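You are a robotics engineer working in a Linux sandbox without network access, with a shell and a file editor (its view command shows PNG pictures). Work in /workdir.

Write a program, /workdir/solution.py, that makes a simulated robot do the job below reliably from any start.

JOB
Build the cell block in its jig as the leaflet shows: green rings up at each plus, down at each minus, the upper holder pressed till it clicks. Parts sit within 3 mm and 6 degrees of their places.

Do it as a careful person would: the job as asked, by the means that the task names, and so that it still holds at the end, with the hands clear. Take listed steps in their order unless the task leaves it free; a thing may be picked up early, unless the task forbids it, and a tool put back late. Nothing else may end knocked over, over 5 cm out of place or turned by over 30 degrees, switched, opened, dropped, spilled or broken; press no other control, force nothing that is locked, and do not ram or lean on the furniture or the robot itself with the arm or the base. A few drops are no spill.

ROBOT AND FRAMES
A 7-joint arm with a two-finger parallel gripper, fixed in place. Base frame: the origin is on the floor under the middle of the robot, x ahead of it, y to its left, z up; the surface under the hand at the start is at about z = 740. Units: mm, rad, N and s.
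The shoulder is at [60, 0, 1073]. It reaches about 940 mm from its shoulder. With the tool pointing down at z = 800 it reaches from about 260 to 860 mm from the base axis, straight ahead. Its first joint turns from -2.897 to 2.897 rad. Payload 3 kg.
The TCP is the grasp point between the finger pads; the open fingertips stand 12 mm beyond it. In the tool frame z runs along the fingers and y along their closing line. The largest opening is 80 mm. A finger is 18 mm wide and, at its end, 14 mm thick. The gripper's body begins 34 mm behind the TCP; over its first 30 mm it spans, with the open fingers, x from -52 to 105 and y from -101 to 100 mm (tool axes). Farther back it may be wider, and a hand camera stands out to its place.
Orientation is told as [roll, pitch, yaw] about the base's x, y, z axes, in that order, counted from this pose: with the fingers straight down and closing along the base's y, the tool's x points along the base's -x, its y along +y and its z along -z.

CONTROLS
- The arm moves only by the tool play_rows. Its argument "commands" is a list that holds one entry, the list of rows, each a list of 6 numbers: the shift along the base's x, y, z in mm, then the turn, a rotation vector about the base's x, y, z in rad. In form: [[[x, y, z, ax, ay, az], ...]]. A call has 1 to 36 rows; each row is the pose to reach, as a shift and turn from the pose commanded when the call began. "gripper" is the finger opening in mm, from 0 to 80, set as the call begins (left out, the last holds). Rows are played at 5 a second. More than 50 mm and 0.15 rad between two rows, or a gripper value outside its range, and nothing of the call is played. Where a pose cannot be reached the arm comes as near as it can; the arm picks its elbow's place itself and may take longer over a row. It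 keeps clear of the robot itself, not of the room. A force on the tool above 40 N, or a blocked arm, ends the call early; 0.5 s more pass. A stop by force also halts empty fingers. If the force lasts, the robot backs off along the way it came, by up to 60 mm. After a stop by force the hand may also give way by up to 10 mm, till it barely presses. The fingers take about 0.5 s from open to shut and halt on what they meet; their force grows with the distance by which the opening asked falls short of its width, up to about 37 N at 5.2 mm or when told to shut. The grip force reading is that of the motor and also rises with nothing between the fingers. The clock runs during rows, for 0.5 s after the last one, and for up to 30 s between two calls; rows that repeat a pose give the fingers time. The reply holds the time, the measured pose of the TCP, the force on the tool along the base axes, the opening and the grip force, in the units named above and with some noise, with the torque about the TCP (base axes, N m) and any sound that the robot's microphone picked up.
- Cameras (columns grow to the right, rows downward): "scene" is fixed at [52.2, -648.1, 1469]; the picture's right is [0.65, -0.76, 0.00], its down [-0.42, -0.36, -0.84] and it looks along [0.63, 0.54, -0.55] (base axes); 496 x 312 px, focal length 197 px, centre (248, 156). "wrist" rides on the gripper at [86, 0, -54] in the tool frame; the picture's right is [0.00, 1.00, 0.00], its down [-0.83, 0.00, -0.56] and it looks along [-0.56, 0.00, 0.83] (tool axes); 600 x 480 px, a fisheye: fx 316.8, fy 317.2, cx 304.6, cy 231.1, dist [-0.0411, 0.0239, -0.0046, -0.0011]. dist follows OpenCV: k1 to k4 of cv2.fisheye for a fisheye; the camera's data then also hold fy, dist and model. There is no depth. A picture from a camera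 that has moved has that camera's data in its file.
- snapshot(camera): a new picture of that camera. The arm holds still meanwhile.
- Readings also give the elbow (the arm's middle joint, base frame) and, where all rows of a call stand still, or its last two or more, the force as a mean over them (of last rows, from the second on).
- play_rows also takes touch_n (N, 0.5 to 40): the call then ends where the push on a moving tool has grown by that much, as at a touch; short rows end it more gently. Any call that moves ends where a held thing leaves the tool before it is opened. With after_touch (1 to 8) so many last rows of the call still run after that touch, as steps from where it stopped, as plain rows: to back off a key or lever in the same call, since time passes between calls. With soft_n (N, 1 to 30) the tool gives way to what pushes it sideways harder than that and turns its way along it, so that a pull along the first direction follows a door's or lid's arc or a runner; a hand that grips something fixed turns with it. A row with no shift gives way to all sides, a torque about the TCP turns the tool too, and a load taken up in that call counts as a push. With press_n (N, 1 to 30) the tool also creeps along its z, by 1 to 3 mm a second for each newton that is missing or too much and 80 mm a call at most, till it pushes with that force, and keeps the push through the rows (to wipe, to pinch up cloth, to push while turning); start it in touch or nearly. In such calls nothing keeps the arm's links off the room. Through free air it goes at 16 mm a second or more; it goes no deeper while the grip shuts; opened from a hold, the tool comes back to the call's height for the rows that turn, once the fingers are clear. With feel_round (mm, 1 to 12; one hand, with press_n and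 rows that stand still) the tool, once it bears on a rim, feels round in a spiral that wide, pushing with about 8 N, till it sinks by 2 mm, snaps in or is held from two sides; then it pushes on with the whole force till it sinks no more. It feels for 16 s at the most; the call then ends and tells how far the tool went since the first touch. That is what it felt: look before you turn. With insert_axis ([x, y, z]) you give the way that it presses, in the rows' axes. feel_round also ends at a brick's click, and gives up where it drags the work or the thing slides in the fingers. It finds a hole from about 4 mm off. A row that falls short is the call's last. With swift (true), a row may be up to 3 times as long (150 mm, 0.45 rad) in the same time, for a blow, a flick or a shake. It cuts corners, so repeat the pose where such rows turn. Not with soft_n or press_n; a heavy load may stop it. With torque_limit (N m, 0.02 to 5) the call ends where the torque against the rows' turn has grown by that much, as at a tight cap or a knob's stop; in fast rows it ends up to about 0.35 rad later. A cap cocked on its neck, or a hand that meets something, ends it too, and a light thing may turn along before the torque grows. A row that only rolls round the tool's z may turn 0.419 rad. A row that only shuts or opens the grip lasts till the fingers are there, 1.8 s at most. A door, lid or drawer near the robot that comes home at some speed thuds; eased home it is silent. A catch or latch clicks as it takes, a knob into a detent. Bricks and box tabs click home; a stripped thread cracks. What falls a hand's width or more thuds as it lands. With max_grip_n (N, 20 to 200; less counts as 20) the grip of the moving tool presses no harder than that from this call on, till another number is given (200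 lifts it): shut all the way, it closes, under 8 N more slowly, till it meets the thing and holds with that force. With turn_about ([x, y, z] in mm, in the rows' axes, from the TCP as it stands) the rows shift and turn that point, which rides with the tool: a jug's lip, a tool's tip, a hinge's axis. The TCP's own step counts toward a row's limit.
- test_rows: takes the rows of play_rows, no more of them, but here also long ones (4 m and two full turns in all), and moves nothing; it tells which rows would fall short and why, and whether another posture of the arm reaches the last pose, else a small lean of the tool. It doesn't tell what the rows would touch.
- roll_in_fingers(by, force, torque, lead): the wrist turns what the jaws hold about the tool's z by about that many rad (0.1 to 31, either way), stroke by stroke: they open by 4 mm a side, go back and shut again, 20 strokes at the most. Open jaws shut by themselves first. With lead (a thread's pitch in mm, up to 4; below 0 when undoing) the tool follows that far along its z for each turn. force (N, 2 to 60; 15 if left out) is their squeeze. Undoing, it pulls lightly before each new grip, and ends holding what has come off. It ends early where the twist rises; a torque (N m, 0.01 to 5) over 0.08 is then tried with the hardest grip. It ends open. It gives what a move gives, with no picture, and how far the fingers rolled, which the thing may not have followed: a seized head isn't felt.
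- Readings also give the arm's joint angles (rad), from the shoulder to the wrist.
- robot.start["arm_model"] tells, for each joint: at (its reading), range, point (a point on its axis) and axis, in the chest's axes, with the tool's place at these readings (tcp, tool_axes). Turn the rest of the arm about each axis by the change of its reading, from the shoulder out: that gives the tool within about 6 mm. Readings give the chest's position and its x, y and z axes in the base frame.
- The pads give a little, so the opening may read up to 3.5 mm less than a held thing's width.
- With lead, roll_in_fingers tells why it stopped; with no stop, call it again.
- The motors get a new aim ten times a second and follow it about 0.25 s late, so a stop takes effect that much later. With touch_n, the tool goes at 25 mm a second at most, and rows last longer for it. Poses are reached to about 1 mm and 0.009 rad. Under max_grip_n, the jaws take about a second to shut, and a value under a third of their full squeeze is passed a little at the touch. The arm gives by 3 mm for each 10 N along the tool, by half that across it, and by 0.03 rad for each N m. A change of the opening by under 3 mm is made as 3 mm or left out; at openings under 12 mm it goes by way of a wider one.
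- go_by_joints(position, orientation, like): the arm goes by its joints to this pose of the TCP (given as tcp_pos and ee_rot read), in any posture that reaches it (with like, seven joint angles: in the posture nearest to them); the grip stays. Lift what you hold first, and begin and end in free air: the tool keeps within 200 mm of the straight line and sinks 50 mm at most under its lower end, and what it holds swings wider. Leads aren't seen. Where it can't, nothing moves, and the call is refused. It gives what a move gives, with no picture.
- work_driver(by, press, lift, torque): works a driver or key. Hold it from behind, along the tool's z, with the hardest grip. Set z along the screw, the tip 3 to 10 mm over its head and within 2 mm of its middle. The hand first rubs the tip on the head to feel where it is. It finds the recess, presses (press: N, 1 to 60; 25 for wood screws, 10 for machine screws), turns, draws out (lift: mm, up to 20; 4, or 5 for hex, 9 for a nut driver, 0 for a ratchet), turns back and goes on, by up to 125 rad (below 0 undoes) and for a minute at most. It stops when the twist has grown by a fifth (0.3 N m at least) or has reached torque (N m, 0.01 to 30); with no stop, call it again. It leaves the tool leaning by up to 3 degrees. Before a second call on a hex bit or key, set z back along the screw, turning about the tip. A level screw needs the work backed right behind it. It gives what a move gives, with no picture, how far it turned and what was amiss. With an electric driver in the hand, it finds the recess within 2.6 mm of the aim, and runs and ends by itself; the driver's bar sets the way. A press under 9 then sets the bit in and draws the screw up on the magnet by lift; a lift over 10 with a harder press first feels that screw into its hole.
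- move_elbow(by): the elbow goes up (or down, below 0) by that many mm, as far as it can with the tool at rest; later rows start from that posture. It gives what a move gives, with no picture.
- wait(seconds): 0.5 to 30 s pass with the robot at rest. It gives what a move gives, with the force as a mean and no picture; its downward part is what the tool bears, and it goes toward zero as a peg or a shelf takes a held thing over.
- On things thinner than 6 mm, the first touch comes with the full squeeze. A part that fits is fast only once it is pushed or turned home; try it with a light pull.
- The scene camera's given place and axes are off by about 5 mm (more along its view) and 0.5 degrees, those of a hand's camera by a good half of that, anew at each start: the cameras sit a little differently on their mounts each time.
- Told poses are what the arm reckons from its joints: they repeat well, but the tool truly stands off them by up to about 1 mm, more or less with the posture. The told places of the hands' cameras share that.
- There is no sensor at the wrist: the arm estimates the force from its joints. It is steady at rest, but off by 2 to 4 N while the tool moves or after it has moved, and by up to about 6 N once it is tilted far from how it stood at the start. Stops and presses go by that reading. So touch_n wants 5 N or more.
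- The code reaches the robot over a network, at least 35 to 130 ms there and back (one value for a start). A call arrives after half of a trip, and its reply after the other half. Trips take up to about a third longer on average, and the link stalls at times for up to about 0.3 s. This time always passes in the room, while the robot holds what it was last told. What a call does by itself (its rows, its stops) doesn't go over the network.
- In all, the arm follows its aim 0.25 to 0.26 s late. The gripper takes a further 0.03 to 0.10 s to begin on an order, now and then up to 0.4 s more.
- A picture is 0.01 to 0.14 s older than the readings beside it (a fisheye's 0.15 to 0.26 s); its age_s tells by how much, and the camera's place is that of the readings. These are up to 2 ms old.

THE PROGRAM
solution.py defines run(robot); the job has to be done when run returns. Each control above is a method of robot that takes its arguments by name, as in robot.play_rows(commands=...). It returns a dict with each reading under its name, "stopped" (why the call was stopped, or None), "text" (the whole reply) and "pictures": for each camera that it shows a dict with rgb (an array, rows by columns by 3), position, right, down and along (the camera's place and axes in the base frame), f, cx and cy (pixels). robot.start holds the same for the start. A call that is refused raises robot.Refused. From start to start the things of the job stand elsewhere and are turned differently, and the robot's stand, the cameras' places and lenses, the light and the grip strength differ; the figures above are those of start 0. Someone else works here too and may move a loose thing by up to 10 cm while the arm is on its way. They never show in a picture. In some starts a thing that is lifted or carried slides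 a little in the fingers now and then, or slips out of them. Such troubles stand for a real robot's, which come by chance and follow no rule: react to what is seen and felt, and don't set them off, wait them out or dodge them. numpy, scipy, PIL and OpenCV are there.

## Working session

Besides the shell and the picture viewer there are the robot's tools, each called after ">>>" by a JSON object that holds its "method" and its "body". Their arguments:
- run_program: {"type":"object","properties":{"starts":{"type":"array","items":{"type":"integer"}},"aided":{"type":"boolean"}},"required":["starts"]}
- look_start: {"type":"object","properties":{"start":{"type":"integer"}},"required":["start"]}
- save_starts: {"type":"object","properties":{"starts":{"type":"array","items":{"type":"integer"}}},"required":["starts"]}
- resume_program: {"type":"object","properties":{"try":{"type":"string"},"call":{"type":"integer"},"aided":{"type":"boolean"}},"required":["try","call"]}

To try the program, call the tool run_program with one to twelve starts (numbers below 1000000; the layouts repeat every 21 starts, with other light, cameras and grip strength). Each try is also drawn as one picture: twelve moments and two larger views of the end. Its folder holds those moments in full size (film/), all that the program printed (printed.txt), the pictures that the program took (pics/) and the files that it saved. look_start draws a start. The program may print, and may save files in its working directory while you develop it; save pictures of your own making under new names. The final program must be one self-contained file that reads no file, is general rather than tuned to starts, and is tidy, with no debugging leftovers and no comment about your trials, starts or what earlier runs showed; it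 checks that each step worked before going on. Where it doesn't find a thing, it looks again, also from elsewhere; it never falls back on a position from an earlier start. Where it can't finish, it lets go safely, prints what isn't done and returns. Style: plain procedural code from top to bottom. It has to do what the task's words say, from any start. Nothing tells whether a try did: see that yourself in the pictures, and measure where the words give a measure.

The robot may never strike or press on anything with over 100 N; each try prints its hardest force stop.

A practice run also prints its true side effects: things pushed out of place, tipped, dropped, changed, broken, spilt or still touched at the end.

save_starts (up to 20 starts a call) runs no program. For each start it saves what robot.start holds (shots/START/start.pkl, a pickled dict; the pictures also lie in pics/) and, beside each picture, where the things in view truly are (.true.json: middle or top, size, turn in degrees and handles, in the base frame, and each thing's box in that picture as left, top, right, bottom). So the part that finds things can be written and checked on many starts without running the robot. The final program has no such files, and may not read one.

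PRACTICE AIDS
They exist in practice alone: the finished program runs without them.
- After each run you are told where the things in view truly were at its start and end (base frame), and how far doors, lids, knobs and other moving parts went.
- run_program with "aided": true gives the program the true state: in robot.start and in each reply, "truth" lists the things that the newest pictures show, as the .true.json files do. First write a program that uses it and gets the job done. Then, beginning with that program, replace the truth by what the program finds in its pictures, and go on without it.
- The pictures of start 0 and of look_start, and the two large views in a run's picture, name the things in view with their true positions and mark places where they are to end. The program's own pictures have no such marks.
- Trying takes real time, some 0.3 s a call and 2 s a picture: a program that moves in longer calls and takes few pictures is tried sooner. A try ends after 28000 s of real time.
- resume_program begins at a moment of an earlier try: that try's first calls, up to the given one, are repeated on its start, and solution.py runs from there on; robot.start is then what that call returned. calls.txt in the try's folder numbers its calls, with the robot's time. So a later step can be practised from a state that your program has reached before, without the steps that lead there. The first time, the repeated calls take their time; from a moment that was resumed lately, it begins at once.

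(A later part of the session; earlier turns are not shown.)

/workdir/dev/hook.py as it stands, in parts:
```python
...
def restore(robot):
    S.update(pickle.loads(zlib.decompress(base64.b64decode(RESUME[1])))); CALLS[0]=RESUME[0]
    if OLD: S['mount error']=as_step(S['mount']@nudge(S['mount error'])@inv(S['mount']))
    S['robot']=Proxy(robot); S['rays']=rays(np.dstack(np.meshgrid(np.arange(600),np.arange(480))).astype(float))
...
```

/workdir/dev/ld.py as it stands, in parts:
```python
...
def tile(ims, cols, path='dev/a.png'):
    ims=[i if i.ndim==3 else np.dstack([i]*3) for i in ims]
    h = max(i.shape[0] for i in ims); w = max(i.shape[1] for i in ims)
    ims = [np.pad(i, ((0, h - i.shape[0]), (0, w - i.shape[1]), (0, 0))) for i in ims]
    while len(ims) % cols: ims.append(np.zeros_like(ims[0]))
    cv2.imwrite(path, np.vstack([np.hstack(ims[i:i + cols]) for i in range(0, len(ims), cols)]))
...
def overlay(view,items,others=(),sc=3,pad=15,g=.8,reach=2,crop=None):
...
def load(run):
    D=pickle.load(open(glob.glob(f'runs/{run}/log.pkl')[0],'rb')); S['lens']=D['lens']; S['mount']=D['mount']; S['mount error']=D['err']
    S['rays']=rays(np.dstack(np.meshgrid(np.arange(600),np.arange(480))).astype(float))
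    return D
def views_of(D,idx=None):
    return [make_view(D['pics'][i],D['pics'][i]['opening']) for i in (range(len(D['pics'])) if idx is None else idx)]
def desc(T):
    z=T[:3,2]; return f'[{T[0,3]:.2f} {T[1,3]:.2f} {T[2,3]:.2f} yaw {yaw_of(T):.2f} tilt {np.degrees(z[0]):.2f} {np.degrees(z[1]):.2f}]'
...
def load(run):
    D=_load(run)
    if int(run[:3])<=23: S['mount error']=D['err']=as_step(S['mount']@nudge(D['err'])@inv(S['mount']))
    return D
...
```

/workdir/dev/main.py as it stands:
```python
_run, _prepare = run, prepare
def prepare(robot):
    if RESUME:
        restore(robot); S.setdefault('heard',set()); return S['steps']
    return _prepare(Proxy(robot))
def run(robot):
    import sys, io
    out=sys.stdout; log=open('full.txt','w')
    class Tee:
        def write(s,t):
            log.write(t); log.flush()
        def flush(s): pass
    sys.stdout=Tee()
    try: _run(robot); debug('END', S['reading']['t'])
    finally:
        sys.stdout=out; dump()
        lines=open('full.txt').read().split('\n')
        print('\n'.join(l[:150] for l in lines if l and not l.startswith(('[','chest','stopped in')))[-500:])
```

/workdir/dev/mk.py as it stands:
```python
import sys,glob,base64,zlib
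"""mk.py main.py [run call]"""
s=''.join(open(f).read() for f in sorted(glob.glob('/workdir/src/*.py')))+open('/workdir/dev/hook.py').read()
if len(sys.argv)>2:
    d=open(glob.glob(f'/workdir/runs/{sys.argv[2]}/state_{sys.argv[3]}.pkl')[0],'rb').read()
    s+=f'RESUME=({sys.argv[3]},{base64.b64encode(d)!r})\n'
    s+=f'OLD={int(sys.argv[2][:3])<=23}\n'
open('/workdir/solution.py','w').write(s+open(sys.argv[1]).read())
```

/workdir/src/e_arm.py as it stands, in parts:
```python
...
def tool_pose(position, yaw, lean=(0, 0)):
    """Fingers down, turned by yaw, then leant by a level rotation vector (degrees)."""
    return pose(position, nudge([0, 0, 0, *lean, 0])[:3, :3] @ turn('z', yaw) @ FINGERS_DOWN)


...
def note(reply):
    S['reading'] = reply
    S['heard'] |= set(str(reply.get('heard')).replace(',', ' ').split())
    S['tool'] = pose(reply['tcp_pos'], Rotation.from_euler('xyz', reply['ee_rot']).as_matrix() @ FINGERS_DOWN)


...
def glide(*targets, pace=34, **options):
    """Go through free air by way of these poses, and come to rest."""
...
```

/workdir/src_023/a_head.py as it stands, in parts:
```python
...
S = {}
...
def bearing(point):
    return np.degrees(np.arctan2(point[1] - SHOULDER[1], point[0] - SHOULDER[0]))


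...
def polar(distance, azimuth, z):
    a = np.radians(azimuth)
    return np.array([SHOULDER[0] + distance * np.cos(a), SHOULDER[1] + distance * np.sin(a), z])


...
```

View /workdir/dev/a.png

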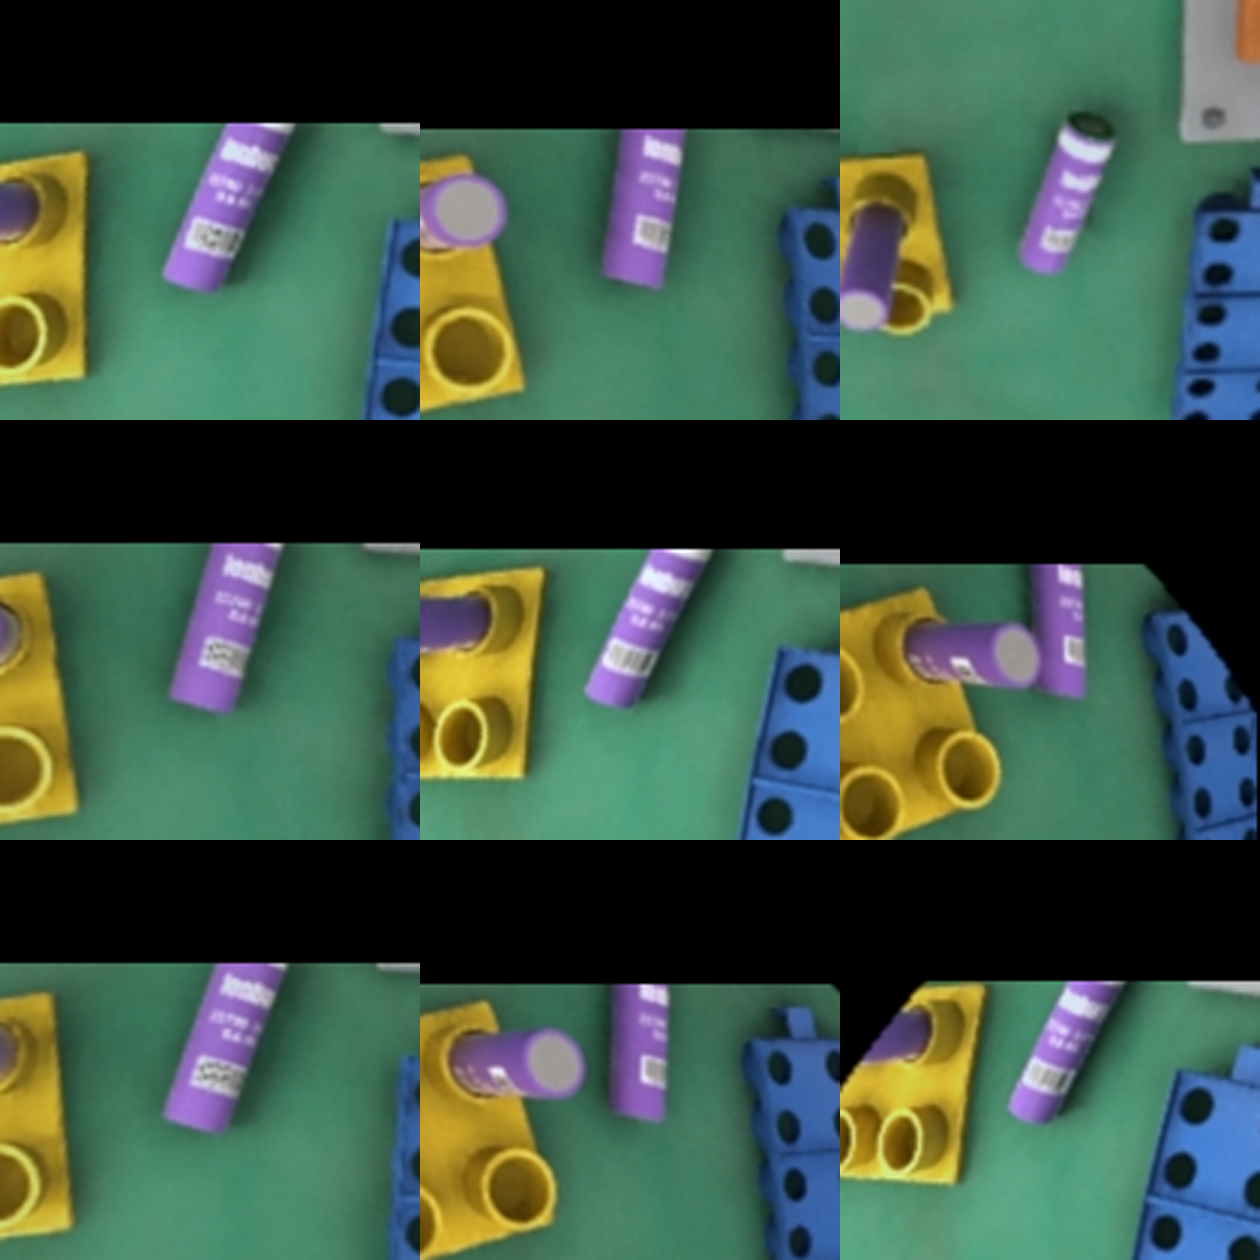

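```bash
cd /workdir && grep -v '^chest' runs/026_start40/full.txt | sed -n '/STEP nickel plate 1/,$p' | cut -c1-190 | head -70; grep -h "placed" runs/02[3-6]*/full.txt | awk '{print $NF}' | sort -n | head -20 | tr '\n' ' '
```

```text
[695 p166] STEP nickel plate 1
[695 p166] PART plate [859.07 -73.89 740.27] [-1.08 -0.13 -7.  ] [-0.    0.   15.58]
[697 p167] locate plate [ 0.28 -0.8  -1.1 ] 0.96
[699 p168] locate plate [0.2  0.05 0.02] 0.91
[699 p168] locate plate [-0.16 -0.01  0.11] 0.93
[702 p168] pick plate [-0.05  0.16  0.49  0.01 -0.1   0.12] width 1.0 37.6
[705 p169] grip [-0.05  0.09  0.1  -0.04 -0.04 -0.02] [0.84, 0.78, 0.72, 0.72, -0.12, -0.12, -0.12, 0.72, 0.72, 0.72, -0.12]
[705 p169] base [0.   0.13 0.45 0.   0.   0.06] 0.98
[711 p169] settled [ 0.2  -0.37  0.65 -0.23  0.07  0.31] [-1.7, 0.5, 3.3]
[712 p169] down [-0.52 -1.07 -2.68  0.29 -0.04  0.31] [-2.2, 3.9, 11.4]
[713 p169] >> stopped in row 4: it sank and bears again, or is held from t {} [595.0, 151.1, 839.3]
[713 p169] felt [-2.68  2.82  0.3  -0.72  0.59  0.03] ['the tool went since the first touch: [-3.9, 2.5, -2.7]']
[717 p170] placed [-1.76  2.82  0.43] [ 0.    0.   -0.09] 0.92
[719 p171] placed [-1.77  2.6   0.64] [ 0.    0.   -0.03] 0.93
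[721 p172] placed [-1.8   2.57  0.6 ] [0.   0.   0.06] 0.91
nickel plate 1: the plate does not sit in its place
[742 p181] propped plate [563.09 7.82 746.07 yaw 88.80 tilt 4.55 0.57] 0.0 1.0
[742 p181] CHECKPOINT stock
[742 p181] STEP nickel plate 1
[742 p181] PART plate [ 620.7  -408.03  739.61] [-37.83   0.     0.  ] [ 0. -0. 15.]
[744 p182] locate plate [-0.05 -0.48  0.07] 0.92
[746 p183] locate plate [ 0.09 -0.59 -0.61] 0.89
[746 p183] locate plate [-0.19  0.37  0.46] 0.89
[750 p183] pick plate [ 0.   -0.08 -0.07  0.    0.    0.01] width 1.0 38.1
[753 p184] grip [ 0.22  0.6   0.17  0.7   0.01 -0.49] [0.55, 0.51, 0.45, 0.53, 0.5, -0.12, -0.12, 0.41, 0.38, 0.5, 0.5]
[753 p184] base [ 0.   -1.05  0.53  0.    0.    0.01] 1.0
[757 p185] grip [ 0.38  0.45  0.1   0.66  0.06 -0.48] [0.6, 0.46, 0.4, 0.36, -0.12, -0.12, -0.12, 0.43, 0.4, 0.4, 0.43]
[757 p185] base [-0.   -0.22  0.5   0.    0.    0.06] 0.98
[761 p186] grip [ 0.17  0.07 -0.09  0.18  0.03 -0.1 ] [0.55, 0.44, 0.38, 0.53, -0.12, -0.12, -0.12, 0.43, 0.38, 0.36, 0.36]
[761 p186] base [ 0.    0.14  0.8   0.    0.   -0.02] 0.96
[765 p187] grip [ 0.06  0.   -0.07  0.08  0.01  0.15] [0.65, 0.59, 0.53, 0.53, -0.12, -0.12, -0.12, 0.53, 0.53, 0.53, 0.53]
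[765 p187] base [-0.    0.08  0.52  0.    0.    0.01] 0.94
[769 p188] grip [ 0.27  0.32  0.11  0.44  0.02 -0.45] [0.55, 0.49, 0.43, 0.48, -0.12, -0.12, -0.12, 0.38, 0.38, 0.33, 0.41]
[769 p188] base [ 0.   -0.01  0.68  0.    0.    0.02] 0.92
[773 p189] grip [ 0.15  0.12 -0.02  0.19  0.02 -0.11] [0.5, 0.44, 0.38, 0.38, -0.12, -0.12, -0.12, 0.38, 0.38, 0.36, 0.38]
[773 p189] base [-0.   -0.17  0.47  0.    0.   -0.02] 1.0
[777 p190] grip [ 0.06  0.06 -0.04  0.17  0.    0.05] [0.65, 0.59, 0.53, 0.53, 0.53, -0.12, -0.12, 0.53, 0.53, 0.53, 0.41]
[777 p190] base [-0.    0.18  0.54  0.    0.    0.  ] 0.9
[781 p191] grip [-0.4  -0.3  -0.3  -0.12 -0.04  0.84] [0.65, 0.59, 0.53, 0.53, -0.12, -0.12, -0.12, 0.58, 0.58, 0.53, 0.53]
[781 p191] base [ 0.    0.15  0.6   0.    0.   -0.07] 1.0
nickel plate 1: the plate would not go in
[787 p192] grip [-0.86 -1.08 -0.37 -1.28 -0.13  1.74] [0.95, 0.94, 0.88, 0.88, -0.12, -0.12, -0.12, 0.88, 0.88, 0.88, 0.88]
[793 p192] landed [-0.53 -0.07  0.05  0.35 -0.12  0.17] [-2.2, 1.1, 8.3]
[814 p201] CHECKPOINT stock
[814 p201] STEP nickel plate 1
[814 p201] PART plate [444.33 407.86 741.48] [75.97  0.    0.  ] [-0.  0. 15.]
[816 p202] locate plate [ 0.96  0.03 -1.41] 0.86
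[818 p203] locate plate [ 0.35  0.25 -0.14] 0.96
[818 p203] locate plate [-0.2  -0.27  0.37] 0.91
[824 p203] pick plate [ 0.42 -0.27  0.1  -0.29  0.12 -0.27] width 1.0 38.1
[827 p204] grip [ 0.01  0.04  0.79 -0.12 -0.12  0.01] [0.84, 0.78, 0.72, 0.72, -0.12, -0.12, -0.12, 0.72, 0.72, 0.72, 0.72]
[827 p204] base [0.   0.05 0.82 0.   0.   0.01] 0.94
[831 p205] grip [ 0.38 -0.18  0.28 -0.27  0.03  0.15] [0.62, 0.42, 0.36, 0.36, -0.12, -0.12, -0.12, 0.38, 0.43, 0.4, 0.4]
[831 p205] base [-0.   -0.08  0.57  0.    0.   -0.02] 0.91
[835 p206] grip [ 0.28 -0.55  0.05 -0.7   0.04  0.68] [0.7, 0.64, 0.58, 0.58, -0.12, -0.12, -0.12, 0.58, 0.58, 0.58, 0.58]
[835 p206] base [-0.   -0.06  0.48  0.    0.   -0.02] 0.98
[839 p207] grip [-0.09  0.39 -0.85  0.41 -1.98 -0.61] [0.65, 0.68, 0.62, 0.53, -0.12, -0.12, -0.12, 0.62, 0.62, 0.62, 0.58]
[839 p207] base [-0.   -0.07  0.4   0.    0.    0.05] 0.92
[843 p208] grip [-0.2   0.26  0.02  0.29 -0.05 -0.36] [0.84, 0.73, 0.67, 0.67, -0.12, -0.12, -0.12, 0.67, 0.67, 0.67, 0.72]
[843 p208] base [ 0.    0.26  0.71  0.    0.   -0.05] 0.98
[847 p209] grip [-0.1   0.04  0.02  0.08 -0.03 -0.06] [0.84, 0.78, 0.72, 0.72, 0.72, -0.12, -0.12, 0.72, 0.72, 0.72, 0.72]
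[847 p209] base [-0.    0.09  0.57  0.    0.    0.04] 0.96
[851 p210] grip [-0.02  0.04  0.01  0.04 -0.01 -0.04] [0.84, 0.78, 0.72, 0.72, -0.12, -0.12, -0.12, 0.72, 0.72, 0.72, 0.72]
[851 p210] base [ 0.   -0.07  0.54  0.    0.   -0.02] 0.94
[855 p211] grip [-0.05  0.07 -0.02  0.11 -0.01 -0.03] [0.84, 0.78, 0.72, 0.72, 0.72, -0.12, -0.12, 0.72, 0.72, 0.72, 0.72]
[855 p211] base [ 0.    0.15  0.4   0.    0.   -0.05] 0.98
nickel plate 1: the plate would not go in
[861 p212] grip [-0.11 -0.13  0.01 -0.13 -0.03  0.14] [1.0, 0.94, 0.88, 0.88, -0.12, -0.12, -0.12, 0.88, 0.88, 0.88, 0.88]
[866 p212] landed [-0.38 -0.47 -0.79 -0.03 -0.39  0.14] [-2.0, -1.1, 9.7]
[887 p221] propped plate [563.50 7.91 744.60 yaw 90.24 tilt -0.53 2.44] 0.3333333333333333 1.0
0.0 0.0 0.0 0.0 0.0 0.0 0.0 0.0 0.0 0.0 0.0 0.0 0.0 0.0 0.0 0.0 0.0 0.0 0.0 0.0 
```

```bash
cd /workdir && cat runs/026_start40/printed.txt | head -20; grep -v '^chest' runs/026_start40/full.txt | sed -n '/STEP upper/,/STEP nickel plate 1/p' | cut -c1-190 | tail -32; cat > dev/t45.py <<'E'
exec(open('dev/ld.py').read())
D=load('026_start40'); ims=[]
for i in (165,169,170,171,172):
    V=views_of(D,[i])[0]; th=D['pics'][i]['things']
    up=[t for t in th if t['kind']=='upper holder']; pl=[t for t in th if t['kind']=='plate' and t['pose'][2,3]>800]
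    print(i,[desc(t['pose']) for t in up+pl])
    ims.append(overlay(V,up+pl,[t for t in th if t['kind'] not in('upper holder','plate','leaflet')],sc=2))
tile(ims,3)
E
python dev/t45.py
```

```text
er holder: the upper holder was dropped on purpose
nickel plate 1: the plate does not sit in its place
nickel plate 1: the plate would not go in
nickel plate 1: the plate would not go in
nickel plate 1: the plate would not go in
nickel plate 1: the plate was dropped on purpose
nickel plate 1: the plate would not go in
nickel plate 1: the plate would not go in
nickel plate 1: the plate would not go in
Stopped: gave up on the nickel plate 1. Not done: nickel plate 1; nickel plate 2; nickel plate 3
[634 p149] STEP upper holder
[636 p150] base [0.36 0.27 0.59 0.   0.   0.01] 0.81
[636 p150] PART upper holder [739.86  15.24 739.09] [-57.04   0.     0.  ] [ 0.  -0.  14.5]
[638 p151] locate upper holder [-0.35  0.26  1.14] 1.0
[640 p152] locate upper holder [ 0.29 -0.75 -0.74] 0.86
[640 p152] locate upper holder [0.02 0.07 0.02] 0.91
[644 p152] pick upper holder [-0.03  0.2   0.01  0.   -0.11  0.11] width 59.5 37.5
[646 p152] FORCED DROP upper holder [739.3  15.1 920.1]
[647 p152] >> None {'heard': 'thud'} [727.7, 22.2, 919.6]
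upper holder: the upper holder was dropped on purpose
[668 p161] CHECKPOINT stock
[668 p161] STEP upper holder
[670 p162] base [-0.1  -0.13  0.61  0.    0.    0.  ] 0.8
[670 p162] PART upper holder [740.28  15.36 738.27] [-56.99   0.     0.  ] [ 0.  -0.  14.5]
[672 p163] locate upper holder [-0.84  0.69  1.64] 1.0
[674 p164] locate upper holder [ 0.36 -0.9  -0.62] 0.87
[674 p164] locate upper holder [0.02 0.14 0.14] 0.89
[681 p164] pick upper holder [-0.09  0.15 -0.57 -0.17  0.11 -0.15] width 59.5 37.8
[684 p165] grip [-0.97  0.03  0.21 -0.27  0.12  0.13] [0.96, 0.87, 0.81, 0.81, 0.81, 0.8, 0.8, 0.07, 0.81, 0.81, 0.19]
[684 p165] base [ 0.6   0.1   0.69  0.    0.   -0.  ] 0.74
[690 p165] settled [ 0.28 -0.55  0.19  0.07 -0.28 -0.03] [-0.9, 0.0, 2.4]
[691 p165] >> None {'heard': 'snap'} [596.6, 98.9, 827.5]
[691 p165] down [-0.02 -0.45  0.39  0.01 -0.11  0.08] [-4.5, 0.6, 7.5]
[695 p166] placed [ 1.8  -0.99  0.73] [ 0.    0.   -0.07] 0.92
[695 p166] CHECKPOINT 
[695 p166] STEP nickel plate 1
165 ['[739.99 15.40 739.43 yaw 123.22 tilt -0.14 -0.09]']
169 ['[597.81 99.37 811.92 yaw -89.83 tilt 0.00 -0.00]']
170 ['[597.94 99.37 811.92 yaw -89.77 tilt 0.00 0.00]', '[597.74 148.37 823.62 yaw 90.23 tilt 0.00 0.00]']
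171 ['[597.94 99.37 811.92 yaw -89.77 tilt 0.00 0.00]', '[597.74 148.37 823.62 yaw 90.23 tilt 0.00 0.00]']
172 ['[597.94 99.37 811.92 yaw -89.77 tilt 0.00 0.00]', '[597.74 148.37 823.62 yaw 90.23 tilt 0.00 0.00]']
```

View /workdir/dev/a.png

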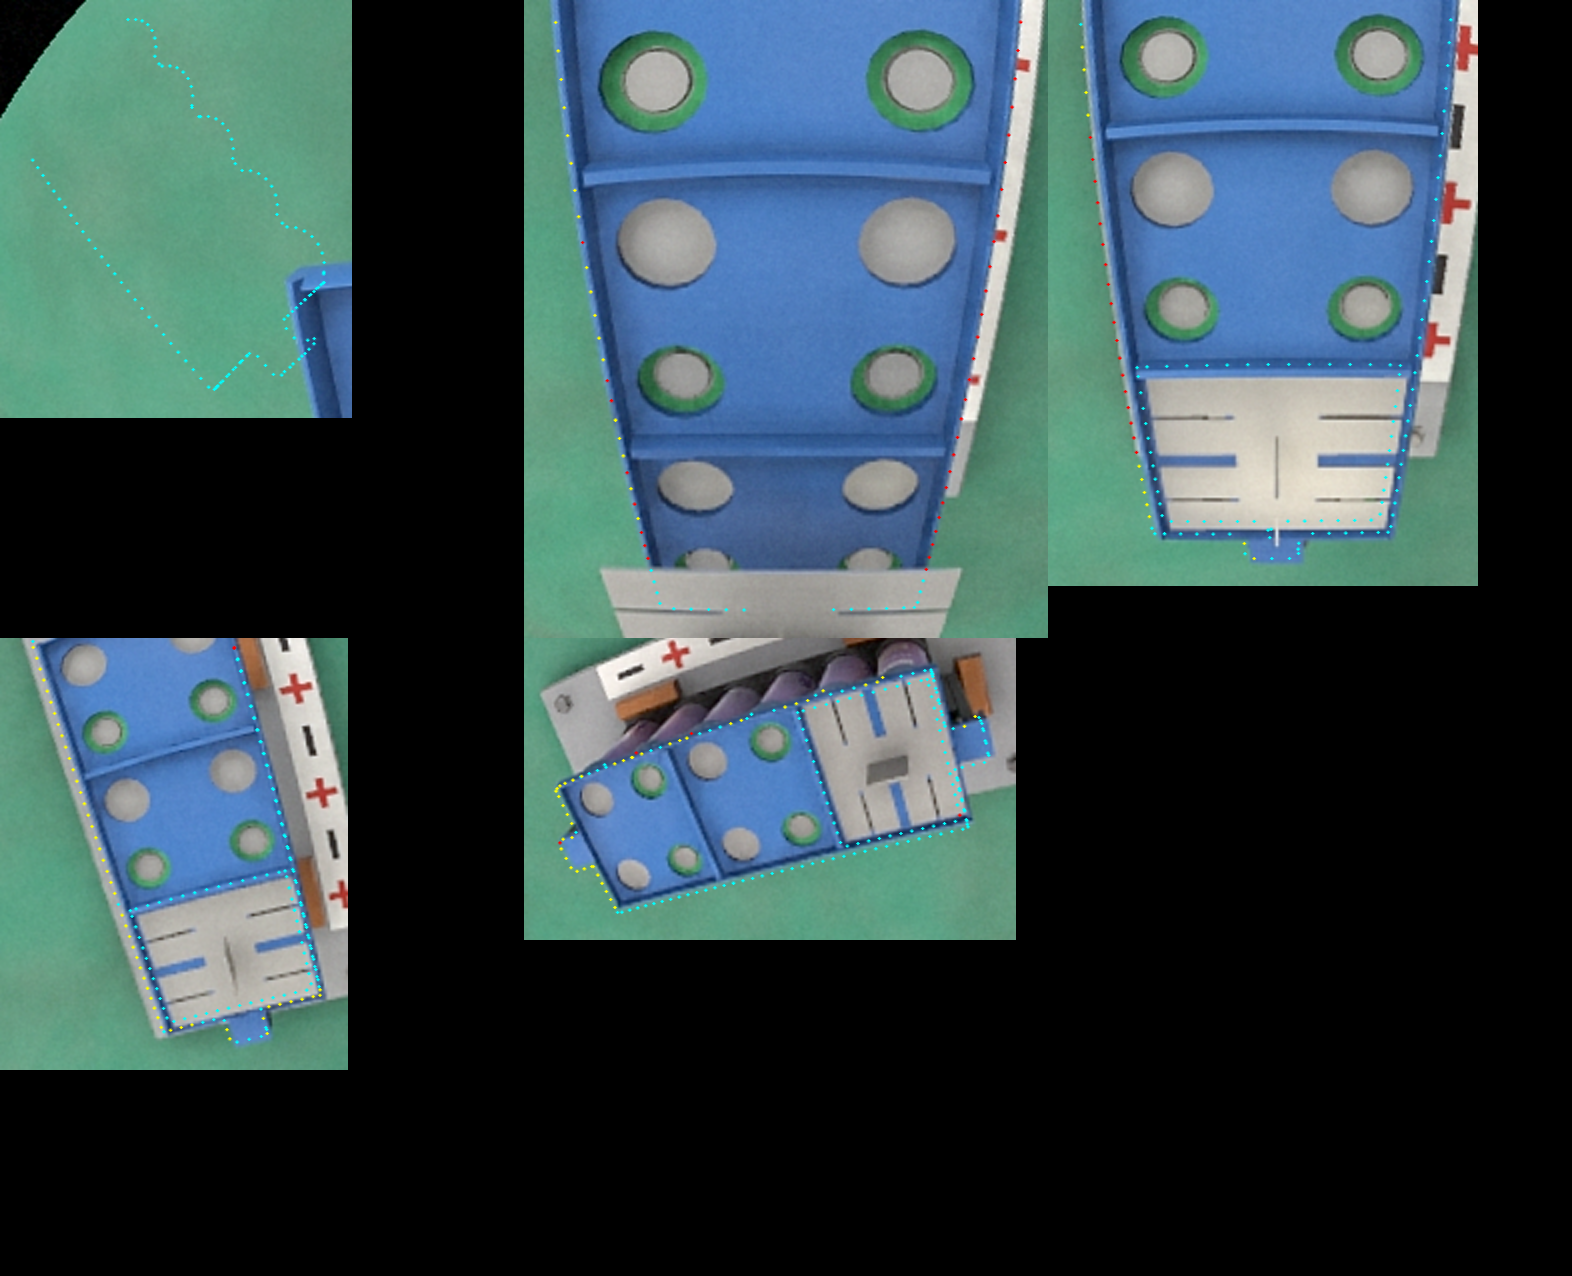

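```bash
cd /workdir && cat runs/026_start36/full.txt | cut -c1-400 | tail -20; tail -12 runs/026_start36/calls.txt | cut -c1-300; grep -c . runs/026_start36/calls.txt; for r in runs/02[3-6]*; do awk '/STEP/{s=$0} /felt/{ if (s ~ /plate/) print FILENAME, $0}' $r/full.txt; done | cut -c1-200
```

```text
[534 p129] locate plate [0.14 0.   0.  ] 0.94
[534 p129] locate plate [-0.1   0.03  0.11] 0.9
[540 p129] pick plate [-0.31 -0.25 -0.1  -0.12 -0.23 -0.37] width 0.9 33.0
[543 p130] grip [ 0.02  0.1   0.45 -0.01 -0.07 -0.15] [1.0, 0.94, 0.88, 0.88, 0.88, -0.12, -0.12, 0.88, 0.88, 0.88, 0.88]
[543 p130] base [ 0.    0.04  0.65  0.    0.   -0.01] 0.96
[546 p130] settled [ 0.14 -0.15 -0.04 -0.12 -0.07  0.09] [-0.4, 0.0, 0.8]
[547 p130] down [-0.21 -0.08  0.26 -0.12 -0.07 -0.02] [-0.4, 0.4, 2.5]
[551 p131] placed [1.35 0.13 0.08] [0.   0.   0.21] 0.94
[551 p131] CHECKPOINT 
[551 p131] STEP nickel plate 2
[551 p131] PART plate [ 231.45 -579.45  739.76] [-35.91   0.     0.  ] [ 0. -0. 15.]
[553 p132] locate plate [0.02 0.73 0.47] 0.88
[555 p133] locate plate [ 0.27  0.1  -0.13] 0.94
[555 p133] locate plate [-0.17  0.02  0.19] 0.9
[562 p133] pick plate [-0.77  0.19 -0.72 -0.17  0.29  0.07] width 0.9 32.8
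[564 p133] FORCED DROP plate [ 231.8 -578.7  920.6]
[565 p133] >> None {'heard': 'thud'} [285.3, -530.5, 920.1]
nickel plate 2: the plate was dropped on purpose
Stopped: the arm stopped: out of reach. Not done: nickel plate 2; nickel plate 3
[578 p136] END 1088.5
567 1071.3 s play_rows
568 1072.5 s play_rows
569 1077.1 s play_rows
570 1077.2 s snapshot
571 1079.7 s play_rows
572 1079.8 s snapshot
573 1082.2 s play_rows
574 1082.3 s snapshot
575 1084.3 s play_rows
576 1085.9 s play_rows
577 1086.7 s play_rows
578 1088.5 s play_rows
578
runs/023_start18/full.txt [505 p116] felt [-2.48  3.11  0.08 -0.79  0.51 -0.57] ['the tool went since the first touch: [-4.2, 1.9, -2.4]']
runs/023_start18/full.txt [528 p120] felt [ 0.89  4.59 -0.67  1.54 -0.08  0.47] ['the tool went since the first touch: [-5.2, -0.8, -3.0]']
runs/023_start18/full.txt [572 p127] felt [-2.16  0.91 -4.32 -0.26  0.68 -0.27] ['the tool went since the first touch: [-0.1, 2.9, 0.2]']
runs/023_start18/full.txt [582 p128] felt [ 0.91  2.6  -2.09  0.65 -0.52  0.45] ['the tool went since the first touch: [-2.0, -0.6, -0.6]']
runs/023_start18/full.txt [592 p129] felt [-0.01 -0.19 -1.67  0.33 -0.6  -0.12] ['the tool went since the first touch: [0.4, 0.1, -0.5]']
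runs/023_start18/full.txt [602 p130] felt [-1.3   3.42 -1.78  0.09 -1.07  0.14] ['the tool went since the first touch: [-3.5, 1.2, -3.3]']
runs/023_start18/full.txt [612 p131] felt [-0.13 -1.23 -1.26 -0.16 -1.32  0.29] ['the tool went since the first touch: [1.6, 0.0, -0.7]']
runs/023_start9/full.txt [402 p90] felt [ 0.56 -0.56 -2.63  0.39  0.5  -0.06] ['the tool went since the first touch: [0.0, 0.1, -0.1]']
runs/023_start9/full.txt [412 p91] felt [-0.48  0.18  0.21 -0.33 -0.65  0.14] ['the tool went since the first touch: [-0.6, 0.4, -3.2]']
runs/025_start5/full.txt [688 p59] felt [ 2.98  2.07 -0.25  0.65 -0.06 -0.64] ['the tool went since the first touch: [-2.4, -4.0, -3.6]']
runs/025_start5/full.txt [712 p64] felt [-0.05  1.13 -0.59  0.23 -0.1  -0.7 ] ['the tool went since the first touch: [-1.8, 0.0, -3.5]']
runs/026_start21/full.txt [1172 p304] felt [-2.32 -0.54  0.15  1.57 -0.22 -0.01] ['the tool went since the first touch: [0.5, 2.3, -2.5]']
runs/026_start22/full.txt [841 p214] felt [-0.04  0.68 -1.63  0.2  -0.24 -0.29] ['the tool went since the first touch: [-0.3, -0.5, -0.4]']
runs/026_start40/full.txt [713 p169] felt [-2.68  2.82  0.3  -0.72  0.59  0.03] ['the tool went since the first touch: [-3.9, 2.5, -2.7]']awk: fatal: cannot open file `runs/024_start0/full.txt' for reading: No such file or directory
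```

View /workdir/runs/026_start36/film.png

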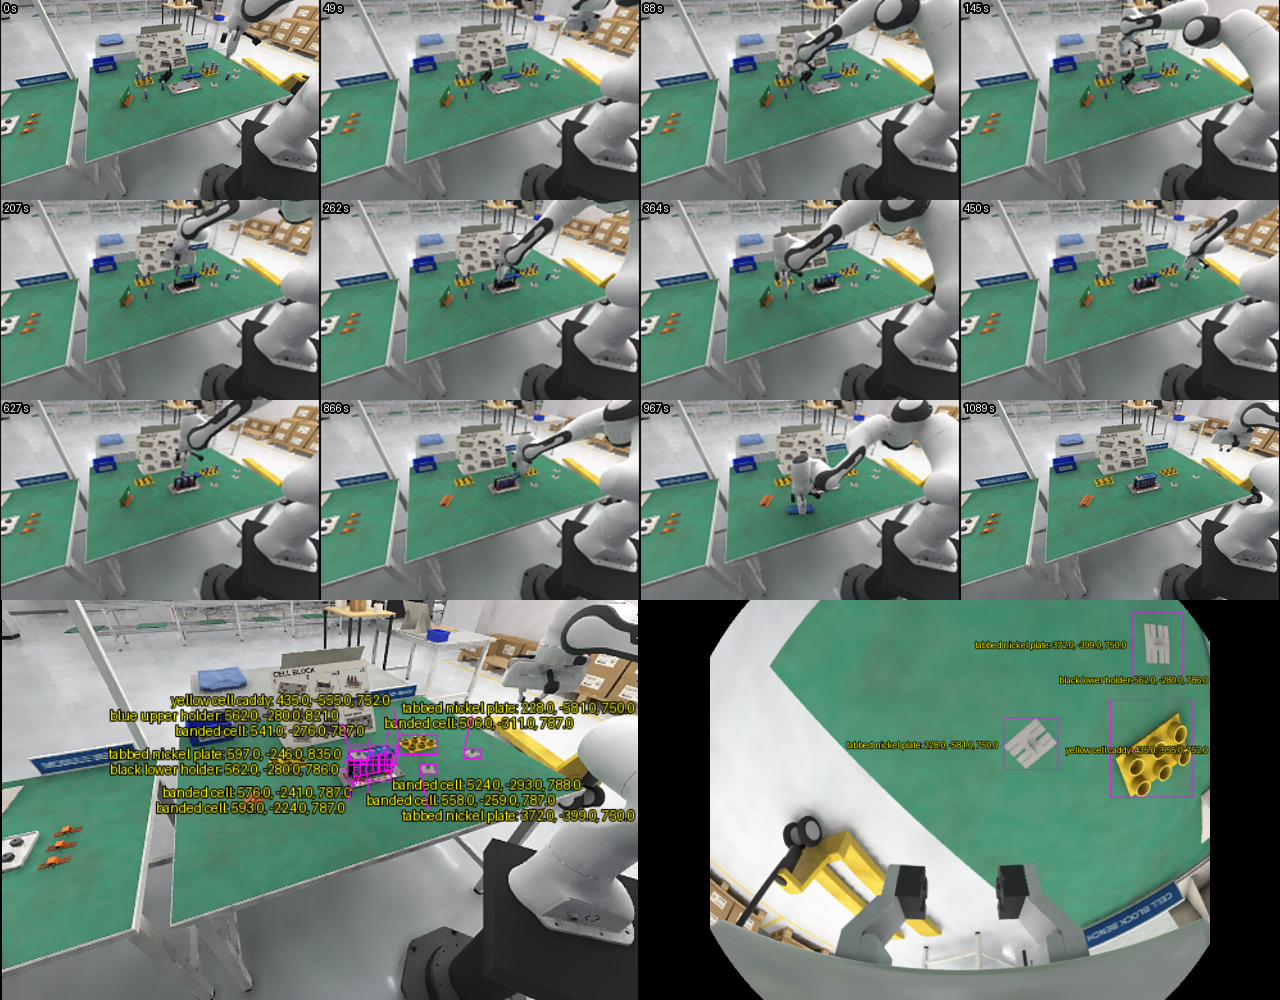

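```bash
cd /workdir && ls runs/026_start36/*.pkl | tr '\n' ' '; cat > dev/m_36.py <<'E'
def run(robot):
    restore(robot); note(robot.start); S['aim']=S['tool']
    r=robot.start
    print(r['tcp_pos'], r['ee_rot'], r['joint_angles'] if 'joint_angles' in r else [ (k,r[k]) for k in r if 'joint' in k], r.get('elbow'))
    print([(j['range']) for j in robot.start['arm_model']['joints']] if 'arm_model' in robot.start and 'joints' in robot.start['arm_model'] else list(robot.start))
    S['surveys']+=1
    inner, aside = ((470, 0), (410, 8), (440, -8))[S['surveys'] % 3]
    a=bearing(S['jig']['pose'][:3,3])+aside-47
    print(inner,a)
    try: glide(tool_pose(polar(inner,a,1020),a))
    except Trouble as t: print(t)
    print(S['reading']['text'][:900])
E
python dev/mk.py dev/m_36.py 026_start36 551
```

```text
runs/026_start36/log.pkl runs/026_start36/state_108.pkl runs/026_start36/state_129.pkl runs/026_start36/state_150.pkl runs/026_start36/state_181.pkl runs/026_start36/state_205.pkl runs/026_start36/state_230.pkl runs/026_start36/state_250.pkl runs/026_start36/state_272.pkl runs/026_start36/state_28.pkl runs/026_start36/state_293.pkl runs/026_start36/state_318.pkl runs/026_start36/state_339.pkl runs/026_start36/state_363.pkl runs/026_start36/state_396.pkl runs/026_start36/state_415.pkl runs/026_start36/state_442.pkl runs/026_start36/state_475.pkl runs/026_start36/state_530.pkl runs/026_start36/state_551.pkl runs/026_start36/state_59.pkl runs/026_start36/state_84.pkl 
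```

>>> {"method": "resume_program", "body": {"try": "026_start36", "call": 574}}

```text
start 36: the program ran to its end; ended at 1084 s after 1 calls; force stops 0; side effects: none; picture: runs/027_start36/film.png
truly, at the start (base frame, mm): black lower holder middle [728.0, -335.0, 776.0], turned 87.0 degrees; green sensing board middle [852.0, 22.0, 781.0], turned -76.0 degrees; banded cell middle [496.0, -630.0, 775.0], turned -149.0 degrees; banded cell middle [292.0, -501.0, 775.0], turned 42.0 degrees; banded cell middle [421.0, -604.0, 781.0], turned 71.0 degrees; banded cell middle [387.0, -573.0, 781.0], turned 24.0 degrees; banded cell middle [574.0, -507.0, 775.0], turned -107.0 degrees; banded cell middle [689.0, -184.0, 775.0], turned -79.0 degrees; banded cell middle [449.0, -505.0, 781.0], turned -164.0 degrees; banded cell middle [837.0, -258.0, 781.0], turned 147.0 degrees; banded cell middle [870.0, -226.0, 781.0], turned 53.0 degrees; banded cell middle [752.0, -57.0, 775.0], turned -156.0 degrees; banded cell middle [838.0, -193.0, 781.0], turned 6.0 degrees; banded cell middle [903.0, -193.0, 781.0], turned -41.0 degrees; tabbed nickel plate middle [372.0, -399.0, 750.0], turned 20.0 degrees; tabbed nickel plate middle [231.0, -579.0, 750.0], turned -36.0 degrees
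truly, at the end (base frame, mm): black lower holder middle [562.0, -280.0, 786.0], turned 45.0 degrees; green sensing board middle [562.0, -280.0, 785.0], turned -135.0 degrees; banded cell middle [583.0, -284.0, 788.0], turned -120.0 degrees; banded cell middle [524.0, -293.0, 788.0], turned 58.0 degrees; banded cell middle [576.0, -241.0, 787.0], turned 117.0 degrees; banded cell middle [541.0, -276.0, 787.0], turned -52.0 degrees; banded cell middle [548.0, -319.0, 787.0], turned -92.0 degrees; banded cell middle [558.0, -259.0, 787.0], turned -169.0 degrees; banded cell middle [506.0, -311.0, 787.0], turned 101.0 degrees; banded cell middle [566.0, -301.0, 787.0], turned -154.0 degrees; banded cell middle [593.0, -224.0, 787.0], turned 157.0 degrees; banded cell middle [531.0, -336.0, 788.0], turned 34.0 degrees; tabbed nickel plate middle [372.0, -399.0, 750.0], turned 20.0 degrees; tabbed nickel plate middle [228.0, -581.0, 750.0], turned -36.0 degrees; tabbed nickel plate middle [597.0, -246.0, 835.0], turned 45.0 degrees; blue upper holder middle [562.0, -280.0, 821.0], turned 45.0 degrees
[312.1, -360.8, 1020.4] [0.0, 0.004, -0.956] [('joint angles', [-2.763, 0.826, 1.925, 2.429, -0.824, 1.22, 0.621])] [-108.9, -151.1, 1308.1]
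['stopped', 'text', 't', 'tcp_pos', 'ee_rot', 'contact_force', 'torque', 'opening', 'gripper_force', 'joint angles', 'elbow', 'chest position', 'chest axes', 'taken', 'pictures', 'arm_model']
440 -84.03516234677762
the arm stopped: out of reach
t: 1084.4
tcp_pos: [123.4, -432.4, 1020.4]
ee_rot: [0.002, 0.004, -1.428]
contact_force: [-2.1, -2.0, 0.1]
torque: [0.07, -0.38, 0.01]
opening: 21.9
gripper_force: 0.0
joint angles: [-2.857, 1.724, 2.002, 2.367, -1.358, 1.981, 0.948]
elbow: [-224.0, -160.9, 1058.9]
out of reach, approached as far as the arm can: row 7 (row 7: joint 1, 2 at its end (1 is at the shoulder); short by 18.0 mm and 0.035 rad)
joints allow a turn about the tool's z of: [1.047, -4.538]
chest position: [-0.1, 0.1, 1072.9]
chest axes: [[1.0, -0.0001, 0.0], [0.0001, 1.0, 0.0], [0.0, 0.0, 1.0]]
```

```bash
cd /workdir && cat > dev/m_36.py <<'E'
def run(robot):
    restore(robot); note(robot.start); S['aim']=S['tool']
    def show(tag):
        r=S['reading']; print(tag, r['t'], r['tcp_pos'], r['ee_rot'], r['joint angles'], r.get('elbow'), r['stopped'])
    show('start')
    for k in range(3):
        try:
            note(robot.move_elbow(by=150)); show('elbow'); print([l for l in S['reading']['text'].split('\n') if not l.startswith(('t:','tcp','ee_','contact','torque','opening','gripper','joint an','elbow:','chest'))])
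        except robot.Refused as e: print('refused',e)
    glide(S['aim']); show('stay')
    S['surveys']+=1
    inner, aside = ((470, 0), (410, 8), (440, -8))[S['surveys'] % 3]
    b=bearing(S['jig']['pose'][:3,3])+aside
    for n in range(2):
      for d,a in [(inner, a) for a in (40, 11, -18, -47)] + [(720, a) for a in (-50, -29, -8, 13, 34)]:
        try: glide(tool_pose(polar(d,a+b,1020),a+b))
        except Trouble as t: print(t)
        if a in (40,-47,34): show((d,a))
E
python dev/mk.py dev/m_36.py 026_start36 551
```

```text
(no output)
```

>>> {"method": "resume_program", "body": {"try": "026_start36", "call": 574}}

```text
start 36: the program ran to its end; ended at 1133 s after 22 calls; force stops 0; side effects: none; picture: runs/028_start36/film.png
truly, at the start (base frame, mm): black lower holder middle [728.0, -335.0, 776.0], turned 87.0 degrees; green sensing board middle [852.0, 22.0, 781.0], turned -76.0 degrees; banded cell middle [496.0, -630.0, 775.0], turned -149.0 degrees; banded cell middle [292.0, -501.0, 775.0], turned 42.0 degrees; banded cell middle [421.0, -604.0, 781.0], turned 71.0 degrees; banded cell middle [387.0, -573.0, 781.0], turned 24.0 degrees; banded cell middle [574.0, -507.0, 775.0], turned -107.0 degrees; banded cell middle [689.0, -184.0, 775.0], turned -79.0 degrees; banded cell middle [449.0, -505.0, 781.0], turned -164.0 degrees; banded cell middle [837.0, -258.0, 781.0], turned 147.0 degrees; banded cell middle [870.0, -226.0, 781.0], turned 53.0 degrees; banded cell middle [752.0, -57.0, 775.0], turned -156.0 degrees; banded cell middle [838.0, -193.0, 781.0], turned 6.0 degrees; banded cell middle [903.0, -193.0, 781.0], turned -41.0 degrees; tabbed nickel plate middle [372.0, -399.0, 750.0], turned 20.0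 degrees; tabbed nickel plate middle [231.0, -579.0, 750.0], turned -36.0 degrees
truly, at the end (base frame, mm): black lower holder middle [562.0, -280.0, 786.0], turned 45.0 degrees; green sensing board middle [562.0, -280.0, 785.0], turned -135.0 degrees; banded cell middle [583.0, -284.0, 788.0], turned -120.0 degrees; banded cell middle [524.0, -293.0, 788.0], turned 58.0 degrees; banded cell middle [576.0, -241.0, 787.0], turned 117.0 degrees; banded cell middle [541.0, -276.0, 787.0], turned -52.0 degrees; banded cell middle [548.0, -319.0, 787.0], turned -92.0 degrees; banded cell middle [558.0, -259.0, 787.0], turned -169.0 degrees; banded cell middle [506.0, -311.0, 787.0], turned 101.0 degrees; banded cell middle [566.0, -301.0, 787.0], turned -154.0 degrees; banded cell middle [618.0, -249.0, 787.0], turned 144.0 degrees; banded cell middle [593.0, -224.0, 787.0], turned 157.0 degrees; tabbed nickel plate middle [372.0, -399.0, 750.0], turned 20.0 degrees; tabbed nickel plate middle [228.0, -581.0, 750.0], turned -36.0 degrees; tabbed nickel plate middle [597.0, -246.0, 835.0], turned 45.0 degrees; blue upper holder middle [562.0, -280.0, 821.0], turned 45.0 degrees
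start 1082.3 [311.9, -360.8, 1020.4] [0.0, 0.004, -0.957] [-2.763, 0.826, 1.925, 2.429, -0.824, 1.22, 0.621] [-108.9, -150.9, 1308.0] None
elbow 1083.4 [312.2, -360.7, 1020.4] [0.0, 0.004, -0.955] [-2.855, 0.677, 1.976, 2.445, -0.695, 1.121, 0.527] [-84.1, -122.0, 1340.0] None
['out of reach, approached as far as the arm can: row 1']
elbow 1084.3 [312.1, -360.7, 1020.4] [0.0, 0.004, -0.957] [-2.854, 0.679, 1.976, 2.445, -0.695, 1.121, 0.527] [-85.1, -122.0, 1339.0] None
['out of reach, approached as far as the arm can: row 1']
elbow 1085.2 [312.1, -360.7, 1020.4] [0.0, 0.004, -0.957] [-2.854, 0.679, 1.976, 2.445, -0.695, 1.121, 0.527] [-85.1, -122.0, 1339.0] None
['out of reach, approached as far as the arm can: row 1']
stay 1086.5 [312.1, -360.7, 1020.4] [0.0, 0.004, -0.957] [-2.854, 0.679, 1.976, 2.445, -0.695, 1.121, 0.527] [-85.1, -122.0, 1339.0] None
(440, 40) 1090.1 [499.7, 22.7, 1019.5] [0.001, -0.005, 0.049] [-1.913, 0.599, 2.025, 2.461, -0.62, 1.058, 0.476] [80.0, -164.9, 1354.2] None
the arm stopped: out of reach
(440, -47) 1096.9 [123.8, -432.3, 1020.6] [0.0, 0.002, -1.43] [-2.855, 1.724, 2.004, 2.367, -1.36, 1.983, 0.951] [-224.1, -161.0, 1058.9] None
(720, 34) 1110.2 [778.8, -37.8, 1019.5] [-0.002, 0.0, -0.053] [-0.836, 1.339, 1.66, 1.271, -1.375, 1.723, 0.513] [326.1, -171.9, 1153.1] None
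(440, 40) 1113.0 [499.0, 22.8, 1019.7] [-0.002, -0.004, 0.054] [-1.515, 1.398, 1.922, 2.384, -1.199, 1.677, 0.866] [155.1, -302.1, 1155.1] None
the arm stopped: out of reach
(440, -47) 1119.8 [123.3, -432.0, 1020.0] [-0.004, 0.0, -1.423] [-2.859, 1.723, 2.002, 2.37, -1.363, 1.981, 0.942] [-224.0, -161.0, 1059.0] None
(720, 34) 1133.1 [778.9, -37.9, 1020.7] [0.002, 0.0, -0.051] [-0.834, 1.342, 1.665, 1.269, -1.377, 1.726, 0.511] [325.9, -172.0, 1152.2] None
```

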